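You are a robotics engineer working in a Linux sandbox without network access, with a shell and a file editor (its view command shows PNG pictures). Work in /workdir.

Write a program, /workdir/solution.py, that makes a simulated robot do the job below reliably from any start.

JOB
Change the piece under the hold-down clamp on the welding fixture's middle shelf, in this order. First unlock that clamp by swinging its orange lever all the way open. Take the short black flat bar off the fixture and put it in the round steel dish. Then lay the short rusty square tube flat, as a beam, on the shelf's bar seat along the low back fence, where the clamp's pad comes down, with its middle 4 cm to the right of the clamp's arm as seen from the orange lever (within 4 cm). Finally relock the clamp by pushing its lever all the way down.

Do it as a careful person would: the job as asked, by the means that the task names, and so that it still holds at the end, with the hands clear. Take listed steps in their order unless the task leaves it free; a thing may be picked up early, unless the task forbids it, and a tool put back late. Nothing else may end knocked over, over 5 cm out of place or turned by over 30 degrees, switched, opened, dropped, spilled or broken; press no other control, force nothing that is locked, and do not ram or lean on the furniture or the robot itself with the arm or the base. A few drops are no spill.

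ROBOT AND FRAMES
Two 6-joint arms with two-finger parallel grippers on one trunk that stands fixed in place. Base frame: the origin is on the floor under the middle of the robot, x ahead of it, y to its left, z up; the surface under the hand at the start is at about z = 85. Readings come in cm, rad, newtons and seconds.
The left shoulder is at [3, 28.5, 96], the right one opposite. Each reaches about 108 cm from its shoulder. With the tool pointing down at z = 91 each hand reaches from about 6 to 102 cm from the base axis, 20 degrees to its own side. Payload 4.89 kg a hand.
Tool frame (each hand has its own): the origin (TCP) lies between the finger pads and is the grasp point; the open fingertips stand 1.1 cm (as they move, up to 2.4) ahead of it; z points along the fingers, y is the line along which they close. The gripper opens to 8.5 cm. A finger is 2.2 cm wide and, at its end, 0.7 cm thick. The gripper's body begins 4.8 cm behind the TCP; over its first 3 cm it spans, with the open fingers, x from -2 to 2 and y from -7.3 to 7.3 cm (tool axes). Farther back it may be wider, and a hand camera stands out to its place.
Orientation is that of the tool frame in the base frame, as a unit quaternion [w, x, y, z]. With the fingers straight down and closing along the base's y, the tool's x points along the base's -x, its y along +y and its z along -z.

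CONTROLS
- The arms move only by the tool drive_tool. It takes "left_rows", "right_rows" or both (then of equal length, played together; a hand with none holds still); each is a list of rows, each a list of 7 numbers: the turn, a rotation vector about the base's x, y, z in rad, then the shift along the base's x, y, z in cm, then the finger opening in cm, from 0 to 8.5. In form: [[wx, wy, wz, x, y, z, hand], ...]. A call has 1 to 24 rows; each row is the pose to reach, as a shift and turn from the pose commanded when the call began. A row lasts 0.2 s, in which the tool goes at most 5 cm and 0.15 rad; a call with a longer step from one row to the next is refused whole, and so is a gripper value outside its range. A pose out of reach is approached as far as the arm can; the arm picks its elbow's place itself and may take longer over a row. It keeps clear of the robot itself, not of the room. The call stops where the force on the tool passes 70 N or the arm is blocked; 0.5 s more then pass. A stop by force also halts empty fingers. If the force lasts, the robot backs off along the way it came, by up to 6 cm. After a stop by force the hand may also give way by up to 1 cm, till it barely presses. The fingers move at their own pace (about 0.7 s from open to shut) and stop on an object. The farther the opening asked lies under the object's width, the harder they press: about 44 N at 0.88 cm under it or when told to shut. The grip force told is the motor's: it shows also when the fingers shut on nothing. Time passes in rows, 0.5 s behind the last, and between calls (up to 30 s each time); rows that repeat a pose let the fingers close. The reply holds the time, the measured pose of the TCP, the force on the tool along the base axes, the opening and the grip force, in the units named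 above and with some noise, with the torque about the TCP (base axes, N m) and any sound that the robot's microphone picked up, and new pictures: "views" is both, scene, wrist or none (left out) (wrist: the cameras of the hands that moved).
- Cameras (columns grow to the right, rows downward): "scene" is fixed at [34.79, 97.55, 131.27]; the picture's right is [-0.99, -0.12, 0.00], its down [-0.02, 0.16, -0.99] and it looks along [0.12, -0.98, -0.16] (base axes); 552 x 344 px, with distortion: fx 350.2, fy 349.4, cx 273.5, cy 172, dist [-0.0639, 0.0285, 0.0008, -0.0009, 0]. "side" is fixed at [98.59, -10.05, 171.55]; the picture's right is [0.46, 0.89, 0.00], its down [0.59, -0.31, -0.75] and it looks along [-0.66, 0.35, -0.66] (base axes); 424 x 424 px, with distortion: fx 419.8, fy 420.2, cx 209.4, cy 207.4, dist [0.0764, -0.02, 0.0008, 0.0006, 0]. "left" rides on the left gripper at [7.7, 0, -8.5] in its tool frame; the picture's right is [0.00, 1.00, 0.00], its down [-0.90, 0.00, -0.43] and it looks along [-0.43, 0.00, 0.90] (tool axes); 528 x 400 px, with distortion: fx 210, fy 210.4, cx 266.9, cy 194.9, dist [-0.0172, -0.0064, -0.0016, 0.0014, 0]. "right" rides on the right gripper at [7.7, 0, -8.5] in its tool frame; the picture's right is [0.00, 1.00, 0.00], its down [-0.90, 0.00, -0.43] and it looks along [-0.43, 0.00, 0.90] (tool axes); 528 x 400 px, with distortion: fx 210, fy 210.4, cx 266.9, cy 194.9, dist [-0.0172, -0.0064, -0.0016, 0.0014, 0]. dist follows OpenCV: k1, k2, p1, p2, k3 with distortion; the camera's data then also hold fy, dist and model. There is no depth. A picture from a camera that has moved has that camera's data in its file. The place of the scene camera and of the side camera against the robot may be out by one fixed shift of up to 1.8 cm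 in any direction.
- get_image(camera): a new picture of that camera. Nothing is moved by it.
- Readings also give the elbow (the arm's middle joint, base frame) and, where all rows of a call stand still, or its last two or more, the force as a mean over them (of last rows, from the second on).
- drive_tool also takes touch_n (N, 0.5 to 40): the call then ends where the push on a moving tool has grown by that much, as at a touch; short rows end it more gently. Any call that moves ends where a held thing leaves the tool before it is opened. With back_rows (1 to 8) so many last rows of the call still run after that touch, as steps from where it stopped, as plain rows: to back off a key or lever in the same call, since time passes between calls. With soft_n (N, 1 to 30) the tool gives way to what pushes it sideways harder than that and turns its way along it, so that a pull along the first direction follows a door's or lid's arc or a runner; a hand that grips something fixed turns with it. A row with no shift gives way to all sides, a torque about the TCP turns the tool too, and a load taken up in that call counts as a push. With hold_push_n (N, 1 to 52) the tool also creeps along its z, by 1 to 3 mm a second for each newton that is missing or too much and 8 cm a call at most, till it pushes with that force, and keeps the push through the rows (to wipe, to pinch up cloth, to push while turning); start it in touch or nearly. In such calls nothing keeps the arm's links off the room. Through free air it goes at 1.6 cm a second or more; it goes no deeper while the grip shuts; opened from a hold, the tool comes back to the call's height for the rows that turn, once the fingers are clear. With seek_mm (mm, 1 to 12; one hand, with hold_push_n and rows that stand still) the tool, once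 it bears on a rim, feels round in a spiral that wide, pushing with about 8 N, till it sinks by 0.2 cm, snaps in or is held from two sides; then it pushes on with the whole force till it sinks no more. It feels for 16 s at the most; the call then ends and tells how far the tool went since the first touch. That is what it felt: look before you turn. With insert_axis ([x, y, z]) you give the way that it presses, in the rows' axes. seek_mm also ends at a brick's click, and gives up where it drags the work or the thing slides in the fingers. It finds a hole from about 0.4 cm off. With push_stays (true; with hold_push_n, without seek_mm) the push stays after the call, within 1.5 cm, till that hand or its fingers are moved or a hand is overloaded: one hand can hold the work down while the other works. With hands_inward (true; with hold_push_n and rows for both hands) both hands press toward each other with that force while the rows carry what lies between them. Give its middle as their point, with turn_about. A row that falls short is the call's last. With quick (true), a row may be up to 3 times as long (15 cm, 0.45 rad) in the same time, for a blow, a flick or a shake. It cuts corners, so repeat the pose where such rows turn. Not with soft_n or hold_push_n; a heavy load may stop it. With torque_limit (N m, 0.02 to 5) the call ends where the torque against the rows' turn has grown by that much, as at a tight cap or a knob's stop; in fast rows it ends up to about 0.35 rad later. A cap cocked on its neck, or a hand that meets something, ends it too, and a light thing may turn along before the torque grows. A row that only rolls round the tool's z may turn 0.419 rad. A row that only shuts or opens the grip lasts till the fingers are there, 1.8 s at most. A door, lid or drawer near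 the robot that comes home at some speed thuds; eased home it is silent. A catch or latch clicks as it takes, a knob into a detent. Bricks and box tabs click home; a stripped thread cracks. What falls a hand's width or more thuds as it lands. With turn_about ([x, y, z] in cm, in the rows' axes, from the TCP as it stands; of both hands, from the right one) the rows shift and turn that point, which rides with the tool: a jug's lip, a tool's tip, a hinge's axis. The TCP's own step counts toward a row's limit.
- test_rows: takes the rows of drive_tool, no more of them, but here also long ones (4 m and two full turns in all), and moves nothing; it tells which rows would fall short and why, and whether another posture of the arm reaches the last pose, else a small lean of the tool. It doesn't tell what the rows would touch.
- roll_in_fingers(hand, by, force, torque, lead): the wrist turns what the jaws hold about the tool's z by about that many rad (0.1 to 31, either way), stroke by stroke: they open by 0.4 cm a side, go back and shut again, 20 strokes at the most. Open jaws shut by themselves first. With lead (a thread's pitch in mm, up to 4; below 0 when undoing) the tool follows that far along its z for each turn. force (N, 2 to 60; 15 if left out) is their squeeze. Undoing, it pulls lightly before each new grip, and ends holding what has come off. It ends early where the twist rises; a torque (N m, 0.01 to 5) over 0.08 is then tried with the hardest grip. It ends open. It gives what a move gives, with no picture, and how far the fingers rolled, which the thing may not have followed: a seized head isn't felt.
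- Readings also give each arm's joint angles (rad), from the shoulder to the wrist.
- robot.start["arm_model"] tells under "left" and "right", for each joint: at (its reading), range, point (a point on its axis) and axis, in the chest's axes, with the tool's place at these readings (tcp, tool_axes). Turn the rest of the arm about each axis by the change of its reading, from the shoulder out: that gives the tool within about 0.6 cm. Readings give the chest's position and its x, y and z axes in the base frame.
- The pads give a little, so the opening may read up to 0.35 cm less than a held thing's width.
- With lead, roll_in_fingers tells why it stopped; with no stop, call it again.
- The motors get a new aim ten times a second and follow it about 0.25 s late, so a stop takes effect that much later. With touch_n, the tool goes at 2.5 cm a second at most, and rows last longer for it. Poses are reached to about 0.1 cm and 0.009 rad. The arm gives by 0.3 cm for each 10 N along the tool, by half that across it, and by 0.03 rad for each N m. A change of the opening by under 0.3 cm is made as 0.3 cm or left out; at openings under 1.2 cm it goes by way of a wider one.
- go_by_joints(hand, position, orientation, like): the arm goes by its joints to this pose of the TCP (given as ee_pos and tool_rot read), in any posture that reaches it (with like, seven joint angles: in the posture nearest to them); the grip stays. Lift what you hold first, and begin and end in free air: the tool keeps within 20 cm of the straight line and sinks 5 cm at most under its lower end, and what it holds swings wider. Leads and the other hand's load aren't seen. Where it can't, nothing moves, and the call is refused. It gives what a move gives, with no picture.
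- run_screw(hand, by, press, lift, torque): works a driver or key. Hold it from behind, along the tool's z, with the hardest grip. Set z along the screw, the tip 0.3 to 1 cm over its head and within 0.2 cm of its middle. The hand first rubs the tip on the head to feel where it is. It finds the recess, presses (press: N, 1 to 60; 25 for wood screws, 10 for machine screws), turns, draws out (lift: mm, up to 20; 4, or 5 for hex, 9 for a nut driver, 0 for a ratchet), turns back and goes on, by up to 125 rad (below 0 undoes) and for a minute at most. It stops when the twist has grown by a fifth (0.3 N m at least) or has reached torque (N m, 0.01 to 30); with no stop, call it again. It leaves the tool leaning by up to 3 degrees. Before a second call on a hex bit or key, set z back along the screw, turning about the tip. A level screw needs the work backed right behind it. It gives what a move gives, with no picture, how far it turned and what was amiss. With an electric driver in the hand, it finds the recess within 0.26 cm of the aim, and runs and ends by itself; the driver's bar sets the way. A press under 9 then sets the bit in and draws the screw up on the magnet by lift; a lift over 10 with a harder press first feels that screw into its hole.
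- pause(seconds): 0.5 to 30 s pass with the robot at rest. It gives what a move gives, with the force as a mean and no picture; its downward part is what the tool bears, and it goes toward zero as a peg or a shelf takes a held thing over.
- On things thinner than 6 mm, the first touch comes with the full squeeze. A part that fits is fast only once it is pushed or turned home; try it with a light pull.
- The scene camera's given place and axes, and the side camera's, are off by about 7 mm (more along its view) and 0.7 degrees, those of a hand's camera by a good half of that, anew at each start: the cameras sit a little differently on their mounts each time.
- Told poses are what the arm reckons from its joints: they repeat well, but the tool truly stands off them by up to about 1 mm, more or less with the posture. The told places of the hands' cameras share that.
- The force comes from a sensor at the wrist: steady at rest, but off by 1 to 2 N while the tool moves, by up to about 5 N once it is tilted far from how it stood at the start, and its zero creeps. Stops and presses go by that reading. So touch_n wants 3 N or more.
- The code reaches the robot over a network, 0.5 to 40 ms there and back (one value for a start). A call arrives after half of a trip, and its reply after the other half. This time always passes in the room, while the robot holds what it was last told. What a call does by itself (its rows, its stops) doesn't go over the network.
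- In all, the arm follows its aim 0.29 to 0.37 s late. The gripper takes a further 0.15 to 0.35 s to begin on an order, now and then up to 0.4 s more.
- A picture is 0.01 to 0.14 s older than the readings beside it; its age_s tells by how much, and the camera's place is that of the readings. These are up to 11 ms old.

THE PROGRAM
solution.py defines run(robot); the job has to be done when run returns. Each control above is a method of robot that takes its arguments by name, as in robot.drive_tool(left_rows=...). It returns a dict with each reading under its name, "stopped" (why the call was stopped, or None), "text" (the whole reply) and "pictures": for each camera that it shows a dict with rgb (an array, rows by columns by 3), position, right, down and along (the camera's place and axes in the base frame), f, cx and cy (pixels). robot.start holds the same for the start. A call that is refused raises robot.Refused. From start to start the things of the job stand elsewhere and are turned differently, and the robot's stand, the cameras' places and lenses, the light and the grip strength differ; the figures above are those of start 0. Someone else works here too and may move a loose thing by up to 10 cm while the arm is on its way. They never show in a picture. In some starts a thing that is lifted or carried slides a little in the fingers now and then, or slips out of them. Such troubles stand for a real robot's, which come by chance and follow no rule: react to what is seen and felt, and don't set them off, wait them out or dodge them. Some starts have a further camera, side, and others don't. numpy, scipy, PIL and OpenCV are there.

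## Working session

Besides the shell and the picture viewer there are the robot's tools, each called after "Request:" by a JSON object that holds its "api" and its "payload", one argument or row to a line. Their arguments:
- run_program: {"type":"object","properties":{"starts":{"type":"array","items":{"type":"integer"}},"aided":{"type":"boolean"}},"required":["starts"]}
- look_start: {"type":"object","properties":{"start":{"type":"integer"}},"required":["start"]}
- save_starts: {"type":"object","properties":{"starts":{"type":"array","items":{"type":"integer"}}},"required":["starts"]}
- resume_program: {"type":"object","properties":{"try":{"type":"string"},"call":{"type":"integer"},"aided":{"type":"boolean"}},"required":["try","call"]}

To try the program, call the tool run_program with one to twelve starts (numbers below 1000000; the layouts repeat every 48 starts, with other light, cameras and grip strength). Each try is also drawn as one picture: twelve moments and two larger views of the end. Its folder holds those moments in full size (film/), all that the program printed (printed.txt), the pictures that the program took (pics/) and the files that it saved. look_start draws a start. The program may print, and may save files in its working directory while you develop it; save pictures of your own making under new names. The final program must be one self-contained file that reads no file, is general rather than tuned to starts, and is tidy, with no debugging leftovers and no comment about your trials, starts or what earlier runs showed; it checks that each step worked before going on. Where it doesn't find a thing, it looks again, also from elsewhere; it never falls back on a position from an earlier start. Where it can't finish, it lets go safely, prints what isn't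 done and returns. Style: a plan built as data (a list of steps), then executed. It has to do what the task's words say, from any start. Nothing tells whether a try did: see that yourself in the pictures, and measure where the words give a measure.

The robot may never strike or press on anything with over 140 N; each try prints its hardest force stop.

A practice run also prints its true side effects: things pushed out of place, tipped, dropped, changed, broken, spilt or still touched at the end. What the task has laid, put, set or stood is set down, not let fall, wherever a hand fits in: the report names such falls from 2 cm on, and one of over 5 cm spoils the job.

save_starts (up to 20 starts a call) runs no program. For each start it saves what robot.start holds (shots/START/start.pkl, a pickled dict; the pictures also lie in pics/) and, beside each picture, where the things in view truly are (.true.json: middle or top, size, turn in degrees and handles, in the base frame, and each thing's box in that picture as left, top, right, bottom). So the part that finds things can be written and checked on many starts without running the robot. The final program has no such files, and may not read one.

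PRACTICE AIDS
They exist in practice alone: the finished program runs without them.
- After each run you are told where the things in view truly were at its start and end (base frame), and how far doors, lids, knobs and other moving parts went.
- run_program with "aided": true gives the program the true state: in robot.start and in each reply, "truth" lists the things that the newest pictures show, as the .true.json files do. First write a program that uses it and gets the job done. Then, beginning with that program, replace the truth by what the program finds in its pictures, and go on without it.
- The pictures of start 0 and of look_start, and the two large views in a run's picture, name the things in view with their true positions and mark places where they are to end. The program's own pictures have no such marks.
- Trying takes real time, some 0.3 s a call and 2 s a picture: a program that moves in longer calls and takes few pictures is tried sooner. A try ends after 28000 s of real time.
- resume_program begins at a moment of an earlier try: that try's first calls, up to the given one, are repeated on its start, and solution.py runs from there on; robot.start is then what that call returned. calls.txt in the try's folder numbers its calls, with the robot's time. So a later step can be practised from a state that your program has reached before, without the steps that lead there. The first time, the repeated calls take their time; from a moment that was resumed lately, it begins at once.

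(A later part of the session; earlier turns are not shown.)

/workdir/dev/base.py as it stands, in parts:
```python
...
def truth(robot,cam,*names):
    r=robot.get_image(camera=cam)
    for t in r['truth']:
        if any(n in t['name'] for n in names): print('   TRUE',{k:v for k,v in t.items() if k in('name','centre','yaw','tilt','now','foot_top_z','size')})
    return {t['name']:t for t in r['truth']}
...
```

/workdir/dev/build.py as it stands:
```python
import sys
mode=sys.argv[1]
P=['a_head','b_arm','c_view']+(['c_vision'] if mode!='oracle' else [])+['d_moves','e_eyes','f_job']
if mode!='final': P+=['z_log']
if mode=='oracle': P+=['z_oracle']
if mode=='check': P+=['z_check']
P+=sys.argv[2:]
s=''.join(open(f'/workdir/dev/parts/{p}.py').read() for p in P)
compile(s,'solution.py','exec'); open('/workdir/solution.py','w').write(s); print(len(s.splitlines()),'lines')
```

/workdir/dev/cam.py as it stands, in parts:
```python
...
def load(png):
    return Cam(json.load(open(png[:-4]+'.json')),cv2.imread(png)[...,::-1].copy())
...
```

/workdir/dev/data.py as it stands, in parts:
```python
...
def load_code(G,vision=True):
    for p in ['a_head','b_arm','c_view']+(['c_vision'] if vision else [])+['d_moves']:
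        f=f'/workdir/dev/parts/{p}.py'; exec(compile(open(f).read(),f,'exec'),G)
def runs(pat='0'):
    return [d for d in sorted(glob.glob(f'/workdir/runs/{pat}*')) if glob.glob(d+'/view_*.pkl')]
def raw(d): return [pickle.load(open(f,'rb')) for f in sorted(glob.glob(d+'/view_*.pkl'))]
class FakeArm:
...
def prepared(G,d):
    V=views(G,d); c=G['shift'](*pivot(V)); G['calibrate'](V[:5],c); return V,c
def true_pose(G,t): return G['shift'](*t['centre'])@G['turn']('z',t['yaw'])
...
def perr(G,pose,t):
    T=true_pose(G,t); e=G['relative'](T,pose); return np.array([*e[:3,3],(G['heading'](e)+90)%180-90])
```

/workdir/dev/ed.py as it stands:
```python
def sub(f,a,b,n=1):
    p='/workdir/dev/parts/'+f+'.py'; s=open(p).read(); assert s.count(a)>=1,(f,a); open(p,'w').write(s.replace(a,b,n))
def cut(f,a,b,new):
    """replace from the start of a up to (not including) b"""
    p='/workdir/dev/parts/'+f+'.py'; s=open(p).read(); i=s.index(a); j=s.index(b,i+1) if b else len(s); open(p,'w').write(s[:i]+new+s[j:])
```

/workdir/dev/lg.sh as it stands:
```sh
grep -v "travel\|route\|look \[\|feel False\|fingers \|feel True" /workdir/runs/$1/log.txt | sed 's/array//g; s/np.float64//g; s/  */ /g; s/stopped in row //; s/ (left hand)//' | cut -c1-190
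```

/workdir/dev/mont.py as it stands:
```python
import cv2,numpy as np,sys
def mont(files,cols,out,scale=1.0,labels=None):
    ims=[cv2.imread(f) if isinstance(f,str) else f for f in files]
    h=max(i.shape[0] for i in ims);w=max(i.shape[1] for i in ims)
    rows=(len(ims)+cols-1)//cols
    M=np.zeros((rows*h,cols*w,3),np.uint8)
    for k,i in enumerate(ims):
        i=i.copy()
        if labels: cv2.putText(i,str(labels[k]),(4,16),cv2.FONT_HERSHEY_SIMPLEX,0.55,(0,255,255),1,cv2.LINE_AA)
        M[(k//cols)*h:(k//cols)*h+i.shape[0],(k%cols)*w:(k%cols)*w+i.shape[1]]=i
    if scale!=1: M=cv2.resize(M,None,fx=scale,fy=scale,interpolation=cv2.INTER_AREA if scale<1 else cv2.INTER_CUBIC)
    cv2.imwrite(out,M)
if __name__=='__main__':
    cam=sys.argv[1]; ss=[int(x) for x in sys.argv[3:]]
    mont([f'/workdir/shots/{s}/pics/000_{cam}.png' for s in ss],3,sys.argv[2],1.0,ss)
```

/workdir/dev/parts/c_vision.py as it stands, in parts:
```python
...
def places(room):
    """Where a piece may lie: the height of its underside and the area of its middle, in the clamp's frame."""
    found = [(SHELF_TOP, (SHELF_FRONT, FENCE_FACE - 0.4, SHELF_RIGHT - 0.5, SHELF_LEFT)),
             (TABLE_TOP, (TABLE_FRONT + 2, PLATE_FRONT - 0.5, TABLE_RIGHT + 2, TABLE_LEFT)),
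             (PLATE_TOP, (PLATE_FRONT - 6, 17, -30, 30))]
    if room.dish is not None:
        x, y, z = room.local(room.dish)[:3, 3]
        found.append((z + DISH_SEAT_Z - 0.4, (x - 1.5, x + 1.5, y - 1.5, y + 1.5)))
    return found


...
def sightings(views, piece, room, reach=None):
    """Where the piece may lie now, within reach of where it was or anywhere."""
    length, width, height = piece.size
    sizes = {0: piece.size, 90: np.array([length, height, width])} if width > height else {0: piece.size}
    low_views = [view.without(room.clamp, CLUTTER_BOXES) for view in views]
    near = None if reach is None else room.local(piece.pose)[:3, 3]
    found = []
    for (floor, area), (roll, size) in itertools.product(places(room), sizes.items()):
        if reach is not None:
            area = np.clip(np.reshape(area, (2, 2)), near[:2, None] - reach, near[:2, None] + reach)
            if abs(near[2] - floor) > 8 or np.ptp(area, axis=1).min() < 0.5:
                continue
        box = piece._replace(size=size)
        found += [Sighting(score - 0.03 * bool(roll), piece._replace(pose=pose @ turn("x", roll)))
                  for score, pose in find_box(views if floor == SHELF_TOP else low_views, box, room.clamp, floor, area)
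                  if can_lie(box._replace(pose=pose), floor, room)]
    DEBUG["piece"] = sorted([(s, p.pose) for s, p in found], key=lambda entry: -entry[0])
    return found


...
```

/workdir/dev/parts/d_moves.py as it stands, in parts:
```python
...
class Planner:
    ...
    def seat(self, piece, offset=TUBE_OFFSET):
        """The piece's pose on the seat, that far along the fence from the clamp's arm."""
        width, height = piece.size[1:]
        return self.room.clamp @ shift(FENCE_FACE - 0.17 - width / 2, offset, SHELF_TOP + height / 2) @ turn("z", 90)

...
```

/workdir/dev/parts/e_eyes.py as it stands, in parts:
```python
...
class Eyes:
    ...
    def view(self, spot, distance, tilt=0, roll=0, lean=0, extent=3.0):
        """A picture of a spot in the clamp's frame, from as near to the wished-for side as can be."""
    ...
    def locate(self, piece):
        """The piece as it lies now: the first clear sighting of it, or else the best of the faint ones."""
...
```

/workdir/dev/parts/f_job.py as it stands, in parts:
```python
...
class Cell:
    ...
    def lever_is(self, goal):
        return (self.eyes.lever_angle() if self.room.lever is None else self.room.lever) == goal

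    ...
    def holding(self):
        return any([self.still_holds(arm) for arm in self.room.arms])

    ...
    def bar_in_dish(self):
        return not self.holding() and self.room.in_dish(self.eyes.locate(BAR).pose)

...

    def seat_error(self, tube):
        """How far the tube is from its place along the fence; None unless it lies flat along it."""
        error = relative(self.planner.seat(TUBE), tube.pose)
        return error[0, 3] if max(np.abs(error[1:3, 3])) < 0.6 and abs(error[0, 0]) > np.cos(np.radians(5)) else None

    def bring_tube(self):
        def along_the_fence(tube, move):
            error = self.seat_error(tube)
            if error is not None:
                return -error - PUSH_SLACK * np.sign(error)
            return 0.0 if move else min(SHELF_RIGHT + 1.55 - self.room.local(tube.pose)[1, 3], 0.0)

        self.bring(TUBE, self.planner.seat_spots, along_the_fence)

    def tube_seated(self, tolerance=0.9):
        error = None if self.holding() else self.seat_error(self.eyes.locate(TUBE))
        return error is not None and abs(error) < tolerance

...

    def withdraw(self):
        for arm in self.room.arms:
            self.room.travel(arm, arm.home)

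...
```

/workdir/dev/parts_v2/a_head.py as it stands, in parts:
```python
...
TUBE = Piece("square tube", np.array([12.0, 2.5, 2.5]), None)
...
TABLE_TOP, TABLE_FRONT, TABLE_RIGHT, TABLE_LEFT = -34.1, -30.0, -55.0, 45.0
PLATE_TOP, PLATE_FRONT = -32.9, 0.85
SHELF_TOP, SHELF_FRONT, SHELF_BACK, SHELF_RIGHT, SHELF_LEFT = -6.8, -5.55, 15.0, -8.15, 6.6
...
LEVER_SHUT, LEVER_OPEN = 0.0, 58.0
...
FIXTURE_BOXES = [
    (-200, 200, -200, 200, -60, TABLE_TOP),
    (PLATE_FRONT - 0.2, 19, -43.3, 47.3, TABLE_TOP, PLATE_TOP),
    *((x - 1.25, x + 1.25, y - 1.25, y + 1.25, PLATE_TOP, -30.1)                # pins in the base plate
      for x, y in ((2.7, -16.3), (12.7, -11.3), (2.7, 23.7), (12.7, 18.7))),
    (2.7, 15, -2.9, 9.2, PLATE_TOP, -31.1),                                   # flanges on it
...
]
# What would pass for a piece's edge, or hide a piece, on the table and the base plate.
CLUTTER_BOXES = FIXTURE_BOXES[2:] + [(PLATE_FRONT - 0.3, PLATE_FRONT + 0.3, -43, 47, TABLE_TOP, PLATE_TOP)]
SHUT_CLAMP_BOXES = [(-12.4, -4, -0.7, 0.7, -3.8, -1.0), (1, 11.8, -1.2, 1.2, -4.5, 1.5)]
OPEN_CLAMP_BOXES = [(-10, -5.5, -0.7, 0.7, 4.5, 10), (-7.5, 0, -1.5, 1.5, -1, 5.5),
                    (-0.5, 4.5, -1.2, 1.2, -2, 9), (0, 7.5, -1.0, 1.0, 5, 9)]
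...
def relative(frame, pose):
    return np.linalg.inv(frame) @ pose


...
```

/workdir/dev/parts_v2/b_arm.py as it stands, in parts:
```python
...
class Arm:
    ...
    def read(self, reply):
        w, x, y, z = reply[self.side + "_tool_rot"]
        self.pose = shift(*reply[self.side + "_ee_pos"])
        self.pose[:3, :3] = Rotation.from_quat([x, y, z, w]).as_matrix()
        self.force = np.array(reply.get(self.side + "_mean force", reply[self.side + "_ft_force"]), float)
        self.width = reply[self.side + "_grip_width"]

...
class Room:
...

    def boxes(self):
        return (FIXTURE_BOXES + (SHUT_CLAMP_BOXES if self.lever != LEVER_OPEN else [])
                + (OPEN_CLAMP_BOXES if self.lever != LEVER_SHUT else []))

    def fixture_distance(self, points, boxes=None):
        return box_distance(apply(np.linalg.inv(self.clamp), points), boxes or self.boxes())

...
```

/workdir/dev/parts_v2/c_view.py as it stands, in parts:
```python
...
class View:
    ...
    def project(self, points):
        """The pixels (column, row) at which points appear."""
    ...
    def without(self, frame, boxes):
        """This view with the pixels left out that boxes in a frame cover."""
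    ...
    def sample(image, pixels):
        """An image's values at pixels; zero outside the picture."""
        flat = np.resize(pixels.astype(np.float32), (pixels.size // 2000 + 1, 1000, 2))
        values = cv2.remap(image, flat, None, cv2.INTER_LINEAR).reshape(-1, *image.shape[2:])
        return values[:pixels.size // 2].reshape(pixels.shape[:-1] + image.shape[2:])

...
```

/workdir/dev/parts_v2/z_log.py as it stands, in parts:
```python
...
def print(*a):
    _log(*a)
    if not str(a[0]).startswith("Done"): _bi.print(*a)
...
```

```bash
cd /workdir; sh dev/lg.sh 021_start40 | head -90
```

```text
 V spot [ 0.19 -0.01 0. ]
 V clamp (([0.1 , 0.05, 0. ]), (0.1)) [0.7 0.55]
 V lever 0.0 [0.95 0.5 ] true -0.0
 V dish [-18.77 -37.68 -34.1 ] err [-0.01 0.03] [0.65 0.61 0.65]
 V piece square tube (([-11.61, 8.12, -32.85]), 92) err [-0.05 -0.33 -0.05 1.24] [0.46 0.33] true (([-11.28, 8.07, -32.8 ]), -89.0, 0)
 V piece flat bar (([ 9.03, -3.77, -6.2 ]), 93) err [-0.1 0.03 -0. 2.82] [0.42 0.34] true (([ 9. , -3.86, -6.2 ]), -90.0, 0)
Done: find the fixture.
 [22] stop: 15: touch [] F [-1.5, 0.7, -0.2] at [-7.98 -0.04 7.78]
 V lever 58.0 [ 0.9 57. ] true 57.8
Done: unlock the middle clamp.
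 V piece flat bar (([ 8.8 , -3.94, -6.2 ]), 92) err [ 0.08 -0.19 -0. 2.25] [0.43 0.39] true (([ 9. , -3.86, -6.2 ]), -90.0, 0)
 PUSH flat bar [ 8.8 -3.94 -6.2 ] -2.66 ('left', 'z', ([ 0.52, -0.82, -0.26]), 'x', ([ 0.14, -0.22, 0.97]))
 V piece flat bar (([ 5.96, -6.17, -6.2 ]), 83) err [ 0.01 -0.03 -0. 0.39] [0.55 0.34] true (([ 5.99, -6.16, -6.2 ]), -97.0, 0)
 V piece flat bar (([ 5.98, -6.06, -6.2 ]), 83) err [-0.09 -0.03 -0. 0.18] [0.51 0.32] true (([ 5.99, -6.16, -6.2 ]), -97.0, 0)
 LIFT flat bar [ 5.98 -6.06 -6.2 ] left grip [-5. 2.34 -0. ] z [ 0.53 -0.85 0. ] spot [-18.14 -38.77 -30.43]
 V held flat bar moved [-0.01 -0. 0.02] 0.2 err [-0.09 0.05 -0. ] [0.52 0.45]
 V dish [-18.48 -37.57 -34.1 ] err [0.29 0.14] [0.54 0.52 0.52]
 [62] stop: 7: touch [] F [-3.0, 0.8, -0.5] at [-23.01 -40.18 -28.21]
 V dish [-18.75 -37.52 -34.1 ] err [0.01 0.2 ] [0.67 0.67 0.59]
 V piece flat bar (([-19.27, -37.35, -31.9 ]), 38) err [ 0.18 -0.1 -0.2 -1.06] [0.5 0.44] true (([-19.06, -37.31, -31.7 ]), -141.0, 14)
 V piece flat bar (([-19.26, -37.39, -31.9 ]), 38) err [ 0.2 -0.07 -0.2 -0.67] [0.53 0.44] true (([-19.06, -37.31, -31.7 ]), -141.0, 14)
Done: put the flat bar in the dish.
 V piece square tube (([-11.49, 8.21, -32.85]), 91) err [-0.14 -0.21 -0.05 -0.21] [0.4 0.23] true (([-11.28, 8.07, -32.8 ]), -89.0, 0)
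 LIFT square tube [-11.49 8.21 -32.85] left grip [ 4.5 -0. 1.58] z [-0.39 0. -0.92] spot [10.48 -6.2 -5.55]
 V piece square tube (([-11.19, 8.33, -32.85]), 92) err [-0.25 0.09 -0.05 0.76] [0.57 0.5 ] true (([-11.28, 8.07, -32.8 ]), -89.0, 0)
 V held square tube moved [-0.26 0. 0.1 ] 0.7 err [-0.04 0.06 0.04] [0.61 0.45]
 [91] stop: 8: touch [] F [-0.5, 0.4, 3.5] at [ 8.19 -10.93 -5.51]
 [93] stop: 13: touch [] F [-1.0, -0.1, 1.2] at [ 8.96 -10.95 -5.37]
 V piece square tube (([10.39, -6.38, -5.55]), -88) err [-0.12 -0.09 -0.05 1.15] [0.48 0.39] true (([10.29, -6.27, -5.5 ]), 91.0, 90)
 PUSH square tube [10.39 -6.38 -5.55] 2.78 ('right', 'z', ([ 0.69, 0.15, -0.71]), 'x', ([ 0.21, -0.98, 0. ]))
 V piece square tube (([10.31, -3.6 , -5.55]), -87) err [ 0.07 -0.01 -0.05 1.59] [0.57 0.41] true (([10.3 , -3.67, -5.5 ]), 91.0, 90)
Done: lay the tube on the bar seat.
 [121] stop: 17: touch [] F [-3.6, -0.4, 2.6] at [-10.86 -0.03 -2.59]
 V lever 0.0 [0.95 0. ] true -0.0
Done: relock the middle clamp.
 V piece BAD square tube (([ 1.29, -6.98, -5.55]), 1) err [ -3.18 9.05 -0.05 -89.96] [0.44 0.43] true (([10.3 , -3.67, -5.5 ]), 91.0, 90)
 V piece BAD square tube (([ 0.53, -4.43, -5.55]), 0) err [-0.61 9.78 -0.05 89.35] [0.26 0.26] true (([10.3 , -3.67, -5.5 ]), 91.0, 90)
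 V piece BAD square tube (([ 1.3 , -6.98, -5.55]), -179) err [ -3.17 9.05 -0.05 -89.99] [0.42 0.41] true (([10.3 , -3.67, -5.5 ]), 91.0, 90)
 V piece BAD square tube (([-0.68, -6.97, -5.55]), -179) err [-3.13 11.02 -0.05 89.66] [0.3 0.26] true (([10.3 , -3.67, -5.5 ]), 91.0, 90)
 V piece BAD square tube (([ 16.08, -11.77, -31.65]), -4) err [ -8.19 -5.66 -26.15 84.64] [0.28 0.27] true (([10.3 , -3.67, -5.5 ]), 91.0, 90)
 V piece BAD square tube (([ 18.8 , -2.21, -31.65]), 127) err [ 1.33 -8.53 -26.15 36.06] [0.33 0.32] true (([10.3 , -3.67, -5.5 ]), 91.0, 90)
 V piece BAD square tube (([ 15.63, -8.17, -31.65]), 86) err [ -4.58 -5.26 -26.15 -4.96] [0.3 0.28] true (([10.3 , -3.67, -5.5 ]), 91.0, 90)
 V piece BAD square tube (([ 15.5 , -4.05, -31.65]), 91) err [ -0.46 -5.19 -26.15 0.49] [0.33 0.29] true (([10.3 , -3.67, -5.5 ]), 91.0, 90)
 V piece BAD square tube None err None [0.24 0.24] true (([10.3 , -3.67, -5.5 ]), 91.0, 90)
 V piece BAD square tube None err None [0.23 0.2 ] true (([10.3 , -3.67, -5.5 ]), 91.0, 90)
 [168] stop: 16: touch [] F [-0.8, -0.3, 0.0] at [-7.94 -0.05 7.75]
 V lever 58.0 [ 0.93 57.5 ] true 57.9
 V dish [-18.75 -37.51 -34.1 ] err [0.01 0.21] [0.72 0.72 0.56]
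 V piece flat bar (([-19.29, -37.31, -31.9 ]), 37) err [ 0.18 -0.15 -0.2 -1.7 ] [0.45 0.39] true (([-19.06, -37.31, -31.7 ]), -141.0, 14)
 V piece BAD square tube (([ 16.24, -11.78, -31.65]), 176) err [ -8.2 -5.81 -26.15 84.83] [0.28 0.26] true (([10.3 , -3.67, -5.5 ]), 91.0, 90)
 V piece BAD square tube (([ 16.97, 1.65, -31.65]), 152) err [ 5.21 -6.75 -26.15 60.85] [0.32 0.31] true (([10.3 , -3.67, -5.5 ]), 91.0, 90)
 V piece square tube (([10.27, -3.65, -5.55]), 91) err [ 0.02 0.03 -0.05 0.15] [0.57 0.44] true (([10.3 , -3.67, -5.5 ]), 91.0, 90)
 V piece square tube (([10.32, -3.62, -5.55]), 91) err [ 0.05 -0.02 -0.05 -0.19] [0.54 0.43] true (([10.3 , -3.67, -5.5 ]), 91.0, 90)
 [203] stop: 17: touch [] F [-3.5, 0.0, 3.4] at [-10.8 -0.05 -2.67]
 V lever 0.0 [0.95 0. ] true -0.0
 V piece BAD square tube (([ 1.3 , -6.98, -5.55]), 1) err [ -3.18 9.05 -0.05 -89.84] [0.47 0.45] true (([10.3 , -3.67, -5.5 ]), 91.0, 90)
 V piece BAD square tube (([-0.67, -6.98, -5.55]), 1) err [-3.14 11.02 -0.05 89.73] [0.31 0.26] true (([10.3 , -3.67, -5.5 ]), 91.0, 90)
 V piece BAD square tube (([ 1.32, -6.97, -5.55]), -179) err [-3.16 9.03 -0.05 89.78] [0.43 0.42] true (([10.3 , -3.67, -5.5 ]), 91.0, 90)
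 V piece BAD square tube (([-0.68, -6.97, -5.55]), -180) err [-3.13 11.03 -0.05 89.47] [0.32 0.25] true (([10.3 , -3.67, -5.5 ]), 91.0, 90)
 V piece BAD square tube (([ 17.88, -15.74, -31.65]), 133) err [-12.19 -7.39 -26.15 41.77] [0.33 0.33] true (([10.3 , -3.67, -5.5 ]), 91.0, 90)
 V piece BAD square tube (([ 15.12, -6.88, -31.65]), 61) err [ -3.29 -4.77 -26.15 -30.1 ] [0.33 0.32] true (([10.3 , -3.67, -5.5 ]), 91.0, 90)
 V piece BAD square tube (([ -1.85, 44.09, -32.85]), 90) err [ 47.94 11.4 -27.35 -1.38] [0.28 0.27] true (([10.3 , -3.67, -5.5 ]), 91.0, 90)
 V piece BAD square tube (([ -1.23, 43.78, -32.85]), 83) err [ 47.62 10.78 -27.35 -8.03] [0.24 0.22] true (([10.3 , -3.67, -5.5 ]), 91.0, 90)
 V piece BAD square tube (([ 15.62, -8.23, -31.65]), 86) err [ -4.64 -5.26 -26.15 -5.4 ] [0.29 0.28] true (([10.3 , -3.67, -5.5 ]), 91.0, 90)
 V piece BAD square tube (([ 15.56, -4.13, -31.65]), 91) err [ -0.54 -5.26 -26.15 0. ] [0.34 0.29] true (([10.3 , -3.67, -5.5 ]), 91.0, 90)
 [252] stop: 16: touch [] F [-0.8, 0.2, 0.3] at [-8.02 -0.05 7.77]
 V lever 58.0 [ 0.93 57.5 ] true 58.0
 V dish [-18.74 -37.55 -34.1 ] err [0.02 0.17] [0.72 0.72 0.62]
 V piece flat bar (([-19.28, -37.28, -31.9 ]), 37) err [ 0.15 -0.16 -0.2 -1.57] [0.45 0.38] true (([-19.06, -37.31, -31.7 ]), -141.0, 14)
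 V piece BAD square tube (([ 18.98, -2.23, -31.65]), 125) err [ 1.3 -8.7 -26.15 33.81] [0.26 0.25] true (([10.3 , -3.67, -5.5 ]), 91.0, 90)
 V piece BAD square tube (([ 16.9 , 1.7 , -31.65]), 152) err [ 5.27 -6.69 -26.15 60.95] [0.31 0.31] true (([10.3 , -3.67, -5.5 ]), 91.0, 90)
 V piece square tube (([10.32, -3.63, -5.55]), 92) err [ 0.04 -0.02 -0.05 0.53] [0.57 0.4 ] true (([10.3 , -3.67, -5.5 ]), 91.0, 90)
 V piece square tube (([10.28, -3.65, -5.55]), 92) err [ 0.01 0.02 -0.05 1.24] [0.55 0.33] true (([10.3 , -3.67, -5.5 ]), 91.0, 90)
 [287] stop: 20: touch [] F [-2.7, -0.3, 2.7] at [-10.79 -0.04 -2.78]
 V lever 0.0 [0.94 0. ] true -0.0
 V piece BAD square tube (([ 1.27, -7. , -5.55]), -179) err [ -3.19 9.07 -0.05 -89.87] [0.46 0.44] true (([10.3 , -3.67, -5.5 ]), 91.0, 90)
 V piece BAD square tube (([-0.57, -6.98, -5.55]), -180) err [-3.14 10.92 -0.05 89.03] [0.32 0.32] true (([10.3 , -3.67, -5.5 ]), 91.0, 90)
 V piece BAD square tube (([ 1.26, -6.98, -5.55]), 1) err [-3.17 9.09 -0.05 89.87] [0.43 0.43] true (([10.3 , -3.67, -5.5 ]), 91.0, 90)
 V piece BAD square tube (([-0.55, -6.98, -5.55]), 0) err [-3.14 10.89 -0.05 89.43] [0.31 0.25] true (([10.3 , -3.67, -5.5 ]), 91.0, 90)
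 V piece BAD square tube (([ 18.36, -15.49, -31.65]), 127) err [-11.95 -7.87 -26.15 35.69] [0.32 0.32] true (([10.3 , -3.67, -5.5 ]), 91.0, 90)
 V piece BAD square tube (([ 15.45, -3.94, -31.65]), 91) err [ -0.36 -5.15 -26.15 -0.42] [0.27 0.25] true (([10.3 , -3.67, -5.5 ]), 91.0, 90)
 V piece BAD square tube (([ 18.11, -16.66, -31.65]), 128) err [-13.12 -7.61 -26.15 36.99] [0.33 0.33] true (([10.3 , -3.67, -5.5 ]), 91.0, 90)
 V piece BAD square tube (([ 16.4 , -2.53, -31.65]), 19) err [ 1.04 -6.12 -26.15 -71.73] [0.37 0.34] true (([10.3 , -3.67, -5.5 ]), 91.0, 90)
Not done: see that everything is still in place; take the hands away.
clock 803.0 calls 327 cpu 118.0
```

```bash
cd /workdir; ls runs/021_start40/view_1[2-3]*; cat dev/show.py | head -30
```

```text
runs/021_start40/view_126.pkl
runs/021_start40/view_128.pkl
runs/021_start40/view_130.pkl
runs/021_start40/view_132.pkl
runs/021_start40/view_134.pkl
runs/021_start40/view_136.pkl
runs/021_start40/view_138.pkl
import sys; sys.path.insert(0,'/workdir/dev')
from data import *
d=sys.argv[1]; V=raw(d)
sel=[int(x) for x in sys.argv[2:]] or range(len(V))
ims=[np.ascontiguousarray(V[i]['pic']['rgb'][...,::-1]) for i in sel]
mont(ims,3,'/workdir/dev/m1.png',1.0,[f"{i}:{V[i]['call']} {V[i]['side']}" for i in sel])
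print(len(V))
```

```bash
cd /workdir; cat > dev/sh2.py <<'EOF'
import sys; sys.path.insert(0,'/workdir/dev')
from data import *
d='/workdir/runs/'+sys.argv[1]; V={r['call']:r for r in raw(d)}
sel=[min(V,key=lambda c:abs(c-int(x))) for x in sys.argv[2:]]
ims=[np.ascontiguousarray((255*(V[i]['pic']['rgb'][...,::-1]/255)**(1/1.4)).astype(np.uint8)) for i in sel]
mont(ims,min(2,len(ims)) if len(ims)<5 else 3,'/workdir/dev/m1.png',1.0,[f"{i} {V[i]['side']}" for i in sel])
EOF
python dev/sh2.py 021_start40 116 126 128 130
```

```text
(no output)
```

View /workdir/dev/m1.png

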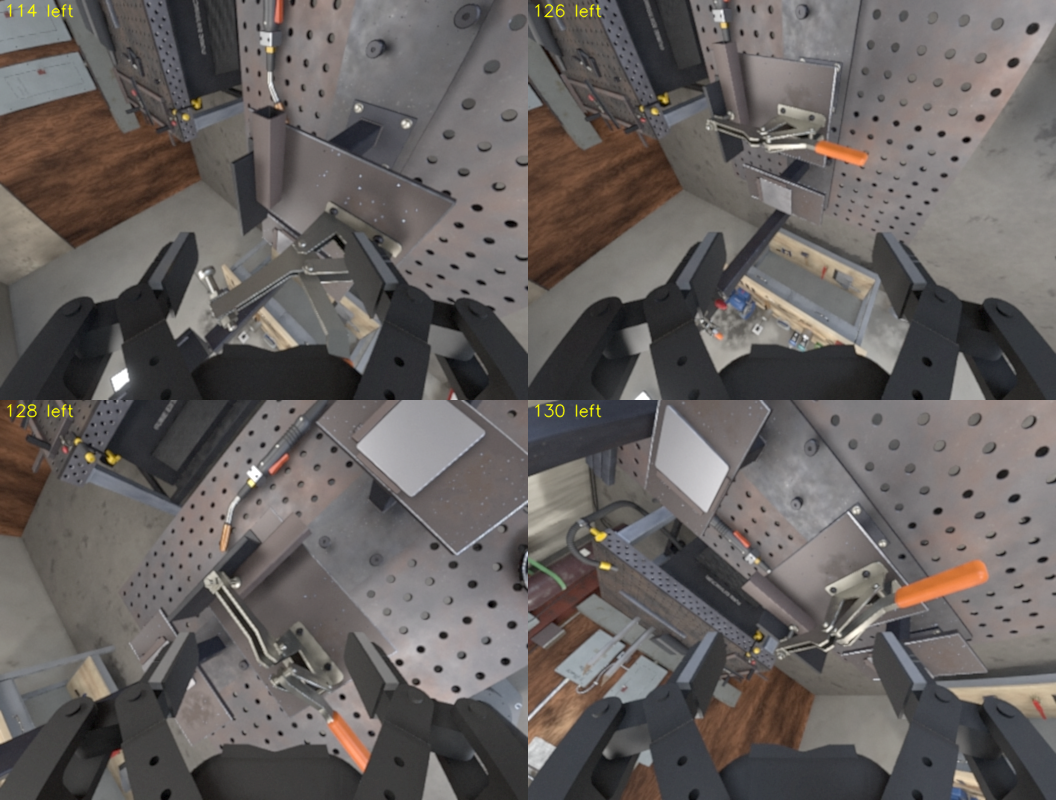

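```bash
cd /workdir; export OMP_NUM_THREADS=1 OPENBLAS_NUM_THREADS=1; cat > dev/t28.py <<'EOF'
"""benchmark single views of pieces on the shelf (reach 10)"""
import sys; sys.path.insert(0,'/workdir/dev')
from data import *
from multiprocessing import Pool
N={'flat bar':'flat bar','square tube':'rusty tube end'}
def cases():
    f='/workdir/dev/shelf.pkl'
    if os.path.exists(f): return pickle.load(open(f,'rb'))
    G={}; load_code(G); out=[]
    for d in runs('01[789]')+runs('02'):
        V,c=prepared(G,d); seen={}
        for v in V[5:]:
            for n,tn in N.items():
                t=v.truth.get(tn)
                if not t or v.load: continue
                T=true_pose(G,t); dist=G['gap'](T,v.pose)[0]; P=G['BAR' if n=='flat bar' else 'TUBE']
                pix=v.project(G['corners'](P._replace(pose=T))); lever=v.truth.get('middle clamp lever',v.r['known'].get('middle clamp lever'))['now']
                if T[2,3]<100 or dist>36 or np.abs(v.project(T[:3,3])-[264,150]).max()>130 or v.sample(v.clear,pix[None]).mean()<.6: continue
                key=(n,lever>9,*np.round(T[:3,3]/2))
                seen[key]=seen.get(key,0)+1
                if seen[key]<=(2 if n=='flat bar' else 4): out.append((d,v.r,v.arm.mount,v.arm.table_tone,c,n,T,58. if lever>9 else 0.))
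    pickle.dump(out,open(f,'wb')); return out
def job(a):
    var,k=a; G={}; load_code(G); exec(var,G); out=[]
    for d,r,mount,tone,c,n,T,lever in C[k::2]:
        arm=FakeArm(r['side']); arm.pose=r['tool']; arm.width=r['opening']; arm.mount=mount; arm.table_tone=tone
        v=G['View'](r['pic'],arm); room=G['Room']([]); room.clamp=c; room.lever=lever
        P=G['BAR' if n=='flat bar' else 'TUBE']._replace(pose=T); F=[(s,p.pose) for s,p in G['sightings']([v],P,room,10)]
        E=[perr(G,p,r['truth'][N[n]]) for s,p in F]; ok=[np.abs(e[:2]).max()<.9 and abs(e[3])<7 for e in E]
        tr=sorted([(s,e) for (s,p),e,o in zip(F,E,ok) if o],key=lambda x:-x[0]); fa=sorted([(s,e) for (s,p),e,o in zip(F,E,ok) if not o],key=lambda x:-x[0])+[(0,np.zeros(4))]; far=[s for (s,p),e in zip(F,E) if abs(e[1])>2.5 or abs(e[3])>25]
        out.append((d[-7:],r['call'],n,tr[0][0] if tr else 0,fa[0][0],max(far,default=0),tr[0][1] if tr else np.full(4,np.nan),lever,fa[0][1]))
    return out
C=cases()
if __name__=='__main__':
  with Pool(2) as p:
    for var in sys.argv[1:]:
      RR=sum(p.map(job,[(open(var).read() if var.endswith('.py') else var,k) for k in (0,1)]),[]); print(var[:70])
      for key in sorted({(r[2],r[7]) for r in RR}):
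        R=[r for r in RR if (r[2],r[7])==key]
        t,f,far=(np.array([r[i] for r in R]) for i in (3,4,5)); E=np.array([r[6] for r in R])
        print(' ',key,len(R),'true',np.percentile(t,[0,15,50]),'far',np.percentile(far,[50,90,100]),'margin',np.percentile(t-f,[0,15,50]),'err90',np.nanpercentile(np.abs(E),90,axis=0),flush=True)
        print('     worst',[(r[0],r[1],round(float(r[3]),2),round(float(r[4]),2),r[8].round().astype(int).tolist()) for r in sorted(R,key=lambda r:r[3]-r[4])[:3]])
EOF
cat > /tmp/s1.py <<'EOF'
_fb=find_box; _s=sightings; _R=[]
RIMS=[(SHELF_FRONT,SHELF_BACK,SHELF_RIGHT-.2,SHELF_RIGHT+.2,-7.6,SHELF_TOP),(SHELF_FRONT-.2,SHELF_FRONT+.2,SHELF_RIGHT,SHELF_LEFT,-7.6,SHELF_TOP),(SHELF_FRONT,SHELF_BACK,SHELF_LEFT-.2,SHELF_LEFT+.2,-7.6,SHELF_TOP),(-5.2,3,-2.5,2.5,SHELF_TOP,-6.4),(-4.7,3.3,-1,1,SHELF_TOP,0)]
def sightings(views,piece,room,reach=None):
    _R[:]=[room]; return _s(views,piece,room,reach)
def find_box(views,piece,clamp,floor,area):
    if floor==SHELF_TOP: views=[v.without(clamp,RIMS+(SHUT_CLAMP_BOXES if _R[0].lever==0 else OPEN_CLAMP_BOXES)) for v in views]
    return _fb(views,piece,clamp,floor,area)
EOF
python dev/t28.py pass /tmp/s1.py
```

```text
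pass
  ('flat bar', 0.0) 26 true [0.34 0.36 0.42] far [0.27 0.36 0.38] margin [-0.01  0.01  0.05] err90 [0.24 0.57 0.   4.79]
     worst [('_start6', 15, 0.36, 0.36, [0, 0, 0, 7]), ('_start2', 15, 0.35, 0.35, [1, 0, 0, 9]), ('start40', 15, 0.34, 0.34, [1, 0, 0, 9])]
  ('flat bar', 58.0) 27 true [0.36 0.4  0.44] far [0.2  0.3  0.39] margin [0.03 0.06 0.1 ] err90 [0.16 0.21 0.   1.  ]
     worst [('start40', 30, 0.42, 0.39, [-11, -4, 1, -40]), ('start42', 31, 0.36, 0.32, [2, 0, 0, 0]), ('start16', 29, 0.38, 0.35, [0, -1, 1, 1])]
  ('square tube', 0.0) 4 true [0.4  0.41 0.43] far [0.21 0.44 0.44] margin [-0.03 -0.01  0.02] err90 [0.26 0.49 0.05 4.39]
     worst [('start40', 128, 0.42, 0.44, [-3, 9, 0, -90]), ('start40', 140, 0.4, 0.4, [-1, 0, 0, 1]), ('start40', 138, 0.49, 0.45, [0, 1, 0, 10])]
  ('square tube', 58.0) 15 true [0.44 0.47 0.51] far [0.31 0.34 0.34] margin [0.08 0.08 0.11] err90 [0.08 0.22 0.05 1.45]
     worst [('start31', 162, 0.47, 0.39, [0, -1, 0, 11]), ('start40', 191, 0.52, 0.44, [0, 0, 0, -9]), ('_start7', 302, 0.44, 0.36, [0, 0, 0, 10])]
/tmp/s1.py
  ('flat bar', 0.0) 26 true [0.   0.35 0.41] far [0.26 0.29 0.34] margin [-0.39 -0.03  0.01] err90 [0.64 0.52 0.   5.83]
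     worst [('start42', 15, 0.0, 0.39, [0, -1, 0, 7]), ('start38', 13, 0.46, 0.51, [2, 0, 0, 3]), ('_start7', 13, 0.41, 0.46, [2, 0, 0, -1])]
  ('flat bar', 58.0) 27 true [0.37 0.4  0.45] far [0.2  0.3  0.32] margin [0.03 0.06 0.1 ] err90 [0.15 0.21 0.   0.99]
     worst [('start16', 29, 0.38, 0.35, [0, -1, 1, 0]), ('start42', 31, 0.37, 0.33, [2, 0, 0, 0]), ('start31', 31, 0.37, 0.32, [-1, 0, 0, 0])]
  ('square tube', 0.0) 4 true [0.36 0.37 0.43] far [0.19 0.38 0.38] margin [-0.06 -0.05 -0.03] err90 [0.22 0.42 0.05 3.31]
     worst [('start40', 128, 0.37, 0.43, [-2, 0, 0, 0]), ('start40', 130, 0.49, 0.52, [0, 1, 0, 8]), ('start40', 140, 0.36, 0.38, [0, 1, 0, 27])]
  ('square tube', 58.0) 15 true [0.45 0.48 0.51] far [0. 0. 0.] margin [0.07 0.09 0.12] err90 [0.08 0.29 0.05 1.34]
     worst [('start12', 82, 0.54, 0.47, [0, -1, 0, 7]), ('start31', 162, 0.48, 0.39, [0, -1, 0, 10]), ('start40', 191, 0.5, 0.41, [0, 1, 0, 16])]
```

```bash
cd /workdir; export OMP_NUM_THREADS=1 OPENBLAS_NUM_THREADS=1; sed 's/RIMS+(SHUT.*BOXES))/RIMS)/' /tmp/s1.py > /tmp/s2.py; sed 's/,(SHELF_FRONT,SHELF_BACK,SHELF_LEFT-.2,SHELF_LEFT+.2,-7.6,SHELF_TOP)//; s/,(-4.7,3.3,-1,1,SHELF_TOP,0)//' /tmp/s2.py > /tmp/s3.py; python dev/t28.py /tmp/s2.py /tmp/s3.py
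```

```text
/tmp/s2.py
  ('flat bar', 0.0) 26 true [0.37 0.38 0.46] far [0.3  0.32 0.34] margin [-0.01  0.03  0.07] err90 [0.26 0.58 0.   6.3 ]
     worst [('_start6', 15, 0.39, 0.39, [0, 0, 0, 7]), ('_start2', 15, 0.37, 0.37, [1, 0, 0, 9]), ('start40', 15, 0.38, 0.36, [1, -1, 1, 13])]
  ('flat bar', 58.0) 27 true [0.37 0.4  0.44] far [0.21 0.3  0.35] margin [0.03 0.05 0.1 ] err90 [0.15 0.2  0.   1.13]
     worst [('start16', 29, 0.38, 0.35, [0, -1, 1, 0]), ('start42', 31, 0.37, 0.33, [2, 0, 0, 0]), ('start40', 30, 0.42, 0.38, [0, -1, 1, 2])]
  ('square tube', 0.0) 4 true [0.41 0.41 0.44] far [0.   0.31 0.44] margin [-0.06 -0.05 -0.04] err90 [0.44 0.42 0.05 1.97]
     worst [('start40', 130, 0.46, 0.51, [0, 1, 0, 11]), ('start40', 140, 0.41, 0.46, [1, 0, 0, -1]), ('start40', 128, 0.42, 0.44, [8, 2, 0, 87])]
  ('square tube', 58.0) 15 true [0.45 0.48 0.51] far [0.   0.17 0.3 ] margin [0.07 0.09 0.12] err90 [0.08 0.29 0.05 1.34]
     worst [('start12', 82, 0.54, 0.46, [0, -1, 0, 8]), ('start40', 191, 0.49, 0.41, [0, 1, 0, -14]), ('start31', 162, 0.48, 0.39, [0, -1, 0, 10])]
/tmp/s3.py
  ('flat bar', 0.0) 26 true [0.33 0.36 0.42] far [0.27 0.36 0.39] margin [-0.03 -0.    0.02] err90 [0.29 0.55 0.   4.92]
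     worst [('_start7', 13, 0.44, 0.46, [-2, 0, 0, -1]), ('_start2', 15, 0.33, 0.35, [0, 0, 0, 8]), ('start40', 15, 0.35, 0.35, [-2, -1, 0, 0])]
  ('flat bar', 58.0) 27 true [0.37 0.4  0.43] far [0.   0.31 0.4 ] margin [0.02 0.05 0.09] err90 [0.16 0.2  0.   1.01]
     worst [('start40', 30, 0.42, 0.4, [-10, -5, 1, -37]), ('start16', 29, 0.38, 0.35, [0, -1, 1, 1]), ('start42', 31, 0.37, 0.33, [2, 0, 0, 0])]
  ('square tube', 0.0) 4 true [0.41 0.41 0.43] far [0.37 0.41 0.42] margin [-0.05 -0.03 -0.01] err90 [0.27 0.3  0.05 1.67]
     worst [('start40', 140, 0.41, 0.46, [1, 0, 0, -1]), ('start40', 130, 0.44, 0.45, [0, 1, 0, 7]), ('start40', 128, 0.42, 0.42, [-2, 0, 0, 1])]
  ('square tube', 58.0) 15 true [0.45 0.48 0.51] far [0.   0.37 0.38] margin [0.07 0.09 0.12] err90 [0.08 0.24 0.05 1.19]
     worst [('start40', 191, 0.51, 0.44, [0, 1, 0, -14]), ('start31', 162, 0.48, 0.39, [0, -1, 0, 10]), ('_start7', 302, 0.45, 0.36, [0, 0, 0, 10])]
```

```bash
cd /workdir/dev && cat > /tmp/e5.py <<'EOF'
import sys; sys.path.insert(0,'/workdir/dev')
from ed import *
cut('a_head','# What would pass for','SHUT_CLAMP_BOXES =','''# What would pass for a piece's edge, or hide a piece: on the table and the base plate, and on the shelf.
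LOW_CLUTTER = FIXTURE_BOXES[2:] + [(PLATE_FRONT - 0.3, PLATE_FRONT + 0.3, -43, 47, TABLE_TOP, PLATE_TOP)]
SHELF_CLUTTER = [
    *((SHELF_FRONT, SHELF_BACK, y - 0.2, y + 0.2, -7.6, SHELF_TOP) for y in (SHELF_RIGHT, SHELF_LEFT)),
    (SHELF_FRONT - 0.2, SHELF_FRONT + 0.2, SHELF_RIGHT, SHELF_LEFT, -7.6, SHELF_TOP),
    (-5.2, 3, -2.5, 2.5, SHELF_TOP, -6.4), (-4.7, 3.3, -1, 1, SHELF_TOP, 0),
]
''')
cut('b_arm','    def boxes(self):','    def fixture_distance','''    def clamp_boxes(self):
        return ((SHUT_CLAMP_BOXES if self.lever != LEVER_OPEN else [])
                + (OPEN_CLAMP_BOXES if self.lever != LEVER_SHUT else []))

    def boxes(self):
        return FIXTURE_BOXES + self.clamp_boxes()

''')
sub('c_vision','''    low_views = [view.without(room.clamp, CLUTTER_BOXES) for view in views]
''','')
sub('c_vision','''        box = piece._replace(size=size)
''','''        clutter = SHELF_CLUTTER + room.clamp_boxes() if floor == SHELF_TOP else LOW_CLUTTER
        box, bare = piece._replace(size=size), [view.without(room.clamp, clutter) for view in views]
''')
sub('c_vision','find_box(views if floor == SHELF_TOP else low_views, box,','find_box(bare, box,')
sub('c_vision','(PLATE_FRONT - 6, 17, -30, 30)','(PLATE_FRONT - 6, 14, -30, 30)')
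cut('f_job','    def seat_error(','    def bring_tube(','''    def seat_error(self, tube, slack=1.0):
        """How far the tube is from its place along the fence; None unless it lies flat along it."""
        error = relative(self.planner.seat(TUBE), tube.pose)
        along_fence = max(np.abs(error[1:3, 3])) < 0.6 * slack and abs(error[0, 0]) > np.cos(np.radians(5 * slack))
        return error[0, 3] if along_fence else None

''')
cut('f_job','    def tube_seated(','    def withdraw(','''    def tube_seated(self, slack=1.0):
        error = None if self.holding() else self.seat_error(self.eyes.locate(TUBE), slack)
        return error is not None and abs(error) < 0.9 * slack

    # ---- the end

    def all_in_place(self):
        """The shut clamp hides a part of the tube, whose place can then be judged only roughly."""
        return self.lever_is(LEVER_SHUT) and self.tube_seated(slack=3.0) and self.bar_in_dish()

''')
EOF
python /tmp/e5.py; sed -i 's/CLUTTER_BOXES/LOW_CLUTTER/g' t2*.py; cd /workdir;  python dev/build.py check
```

```text
1833 lines
```

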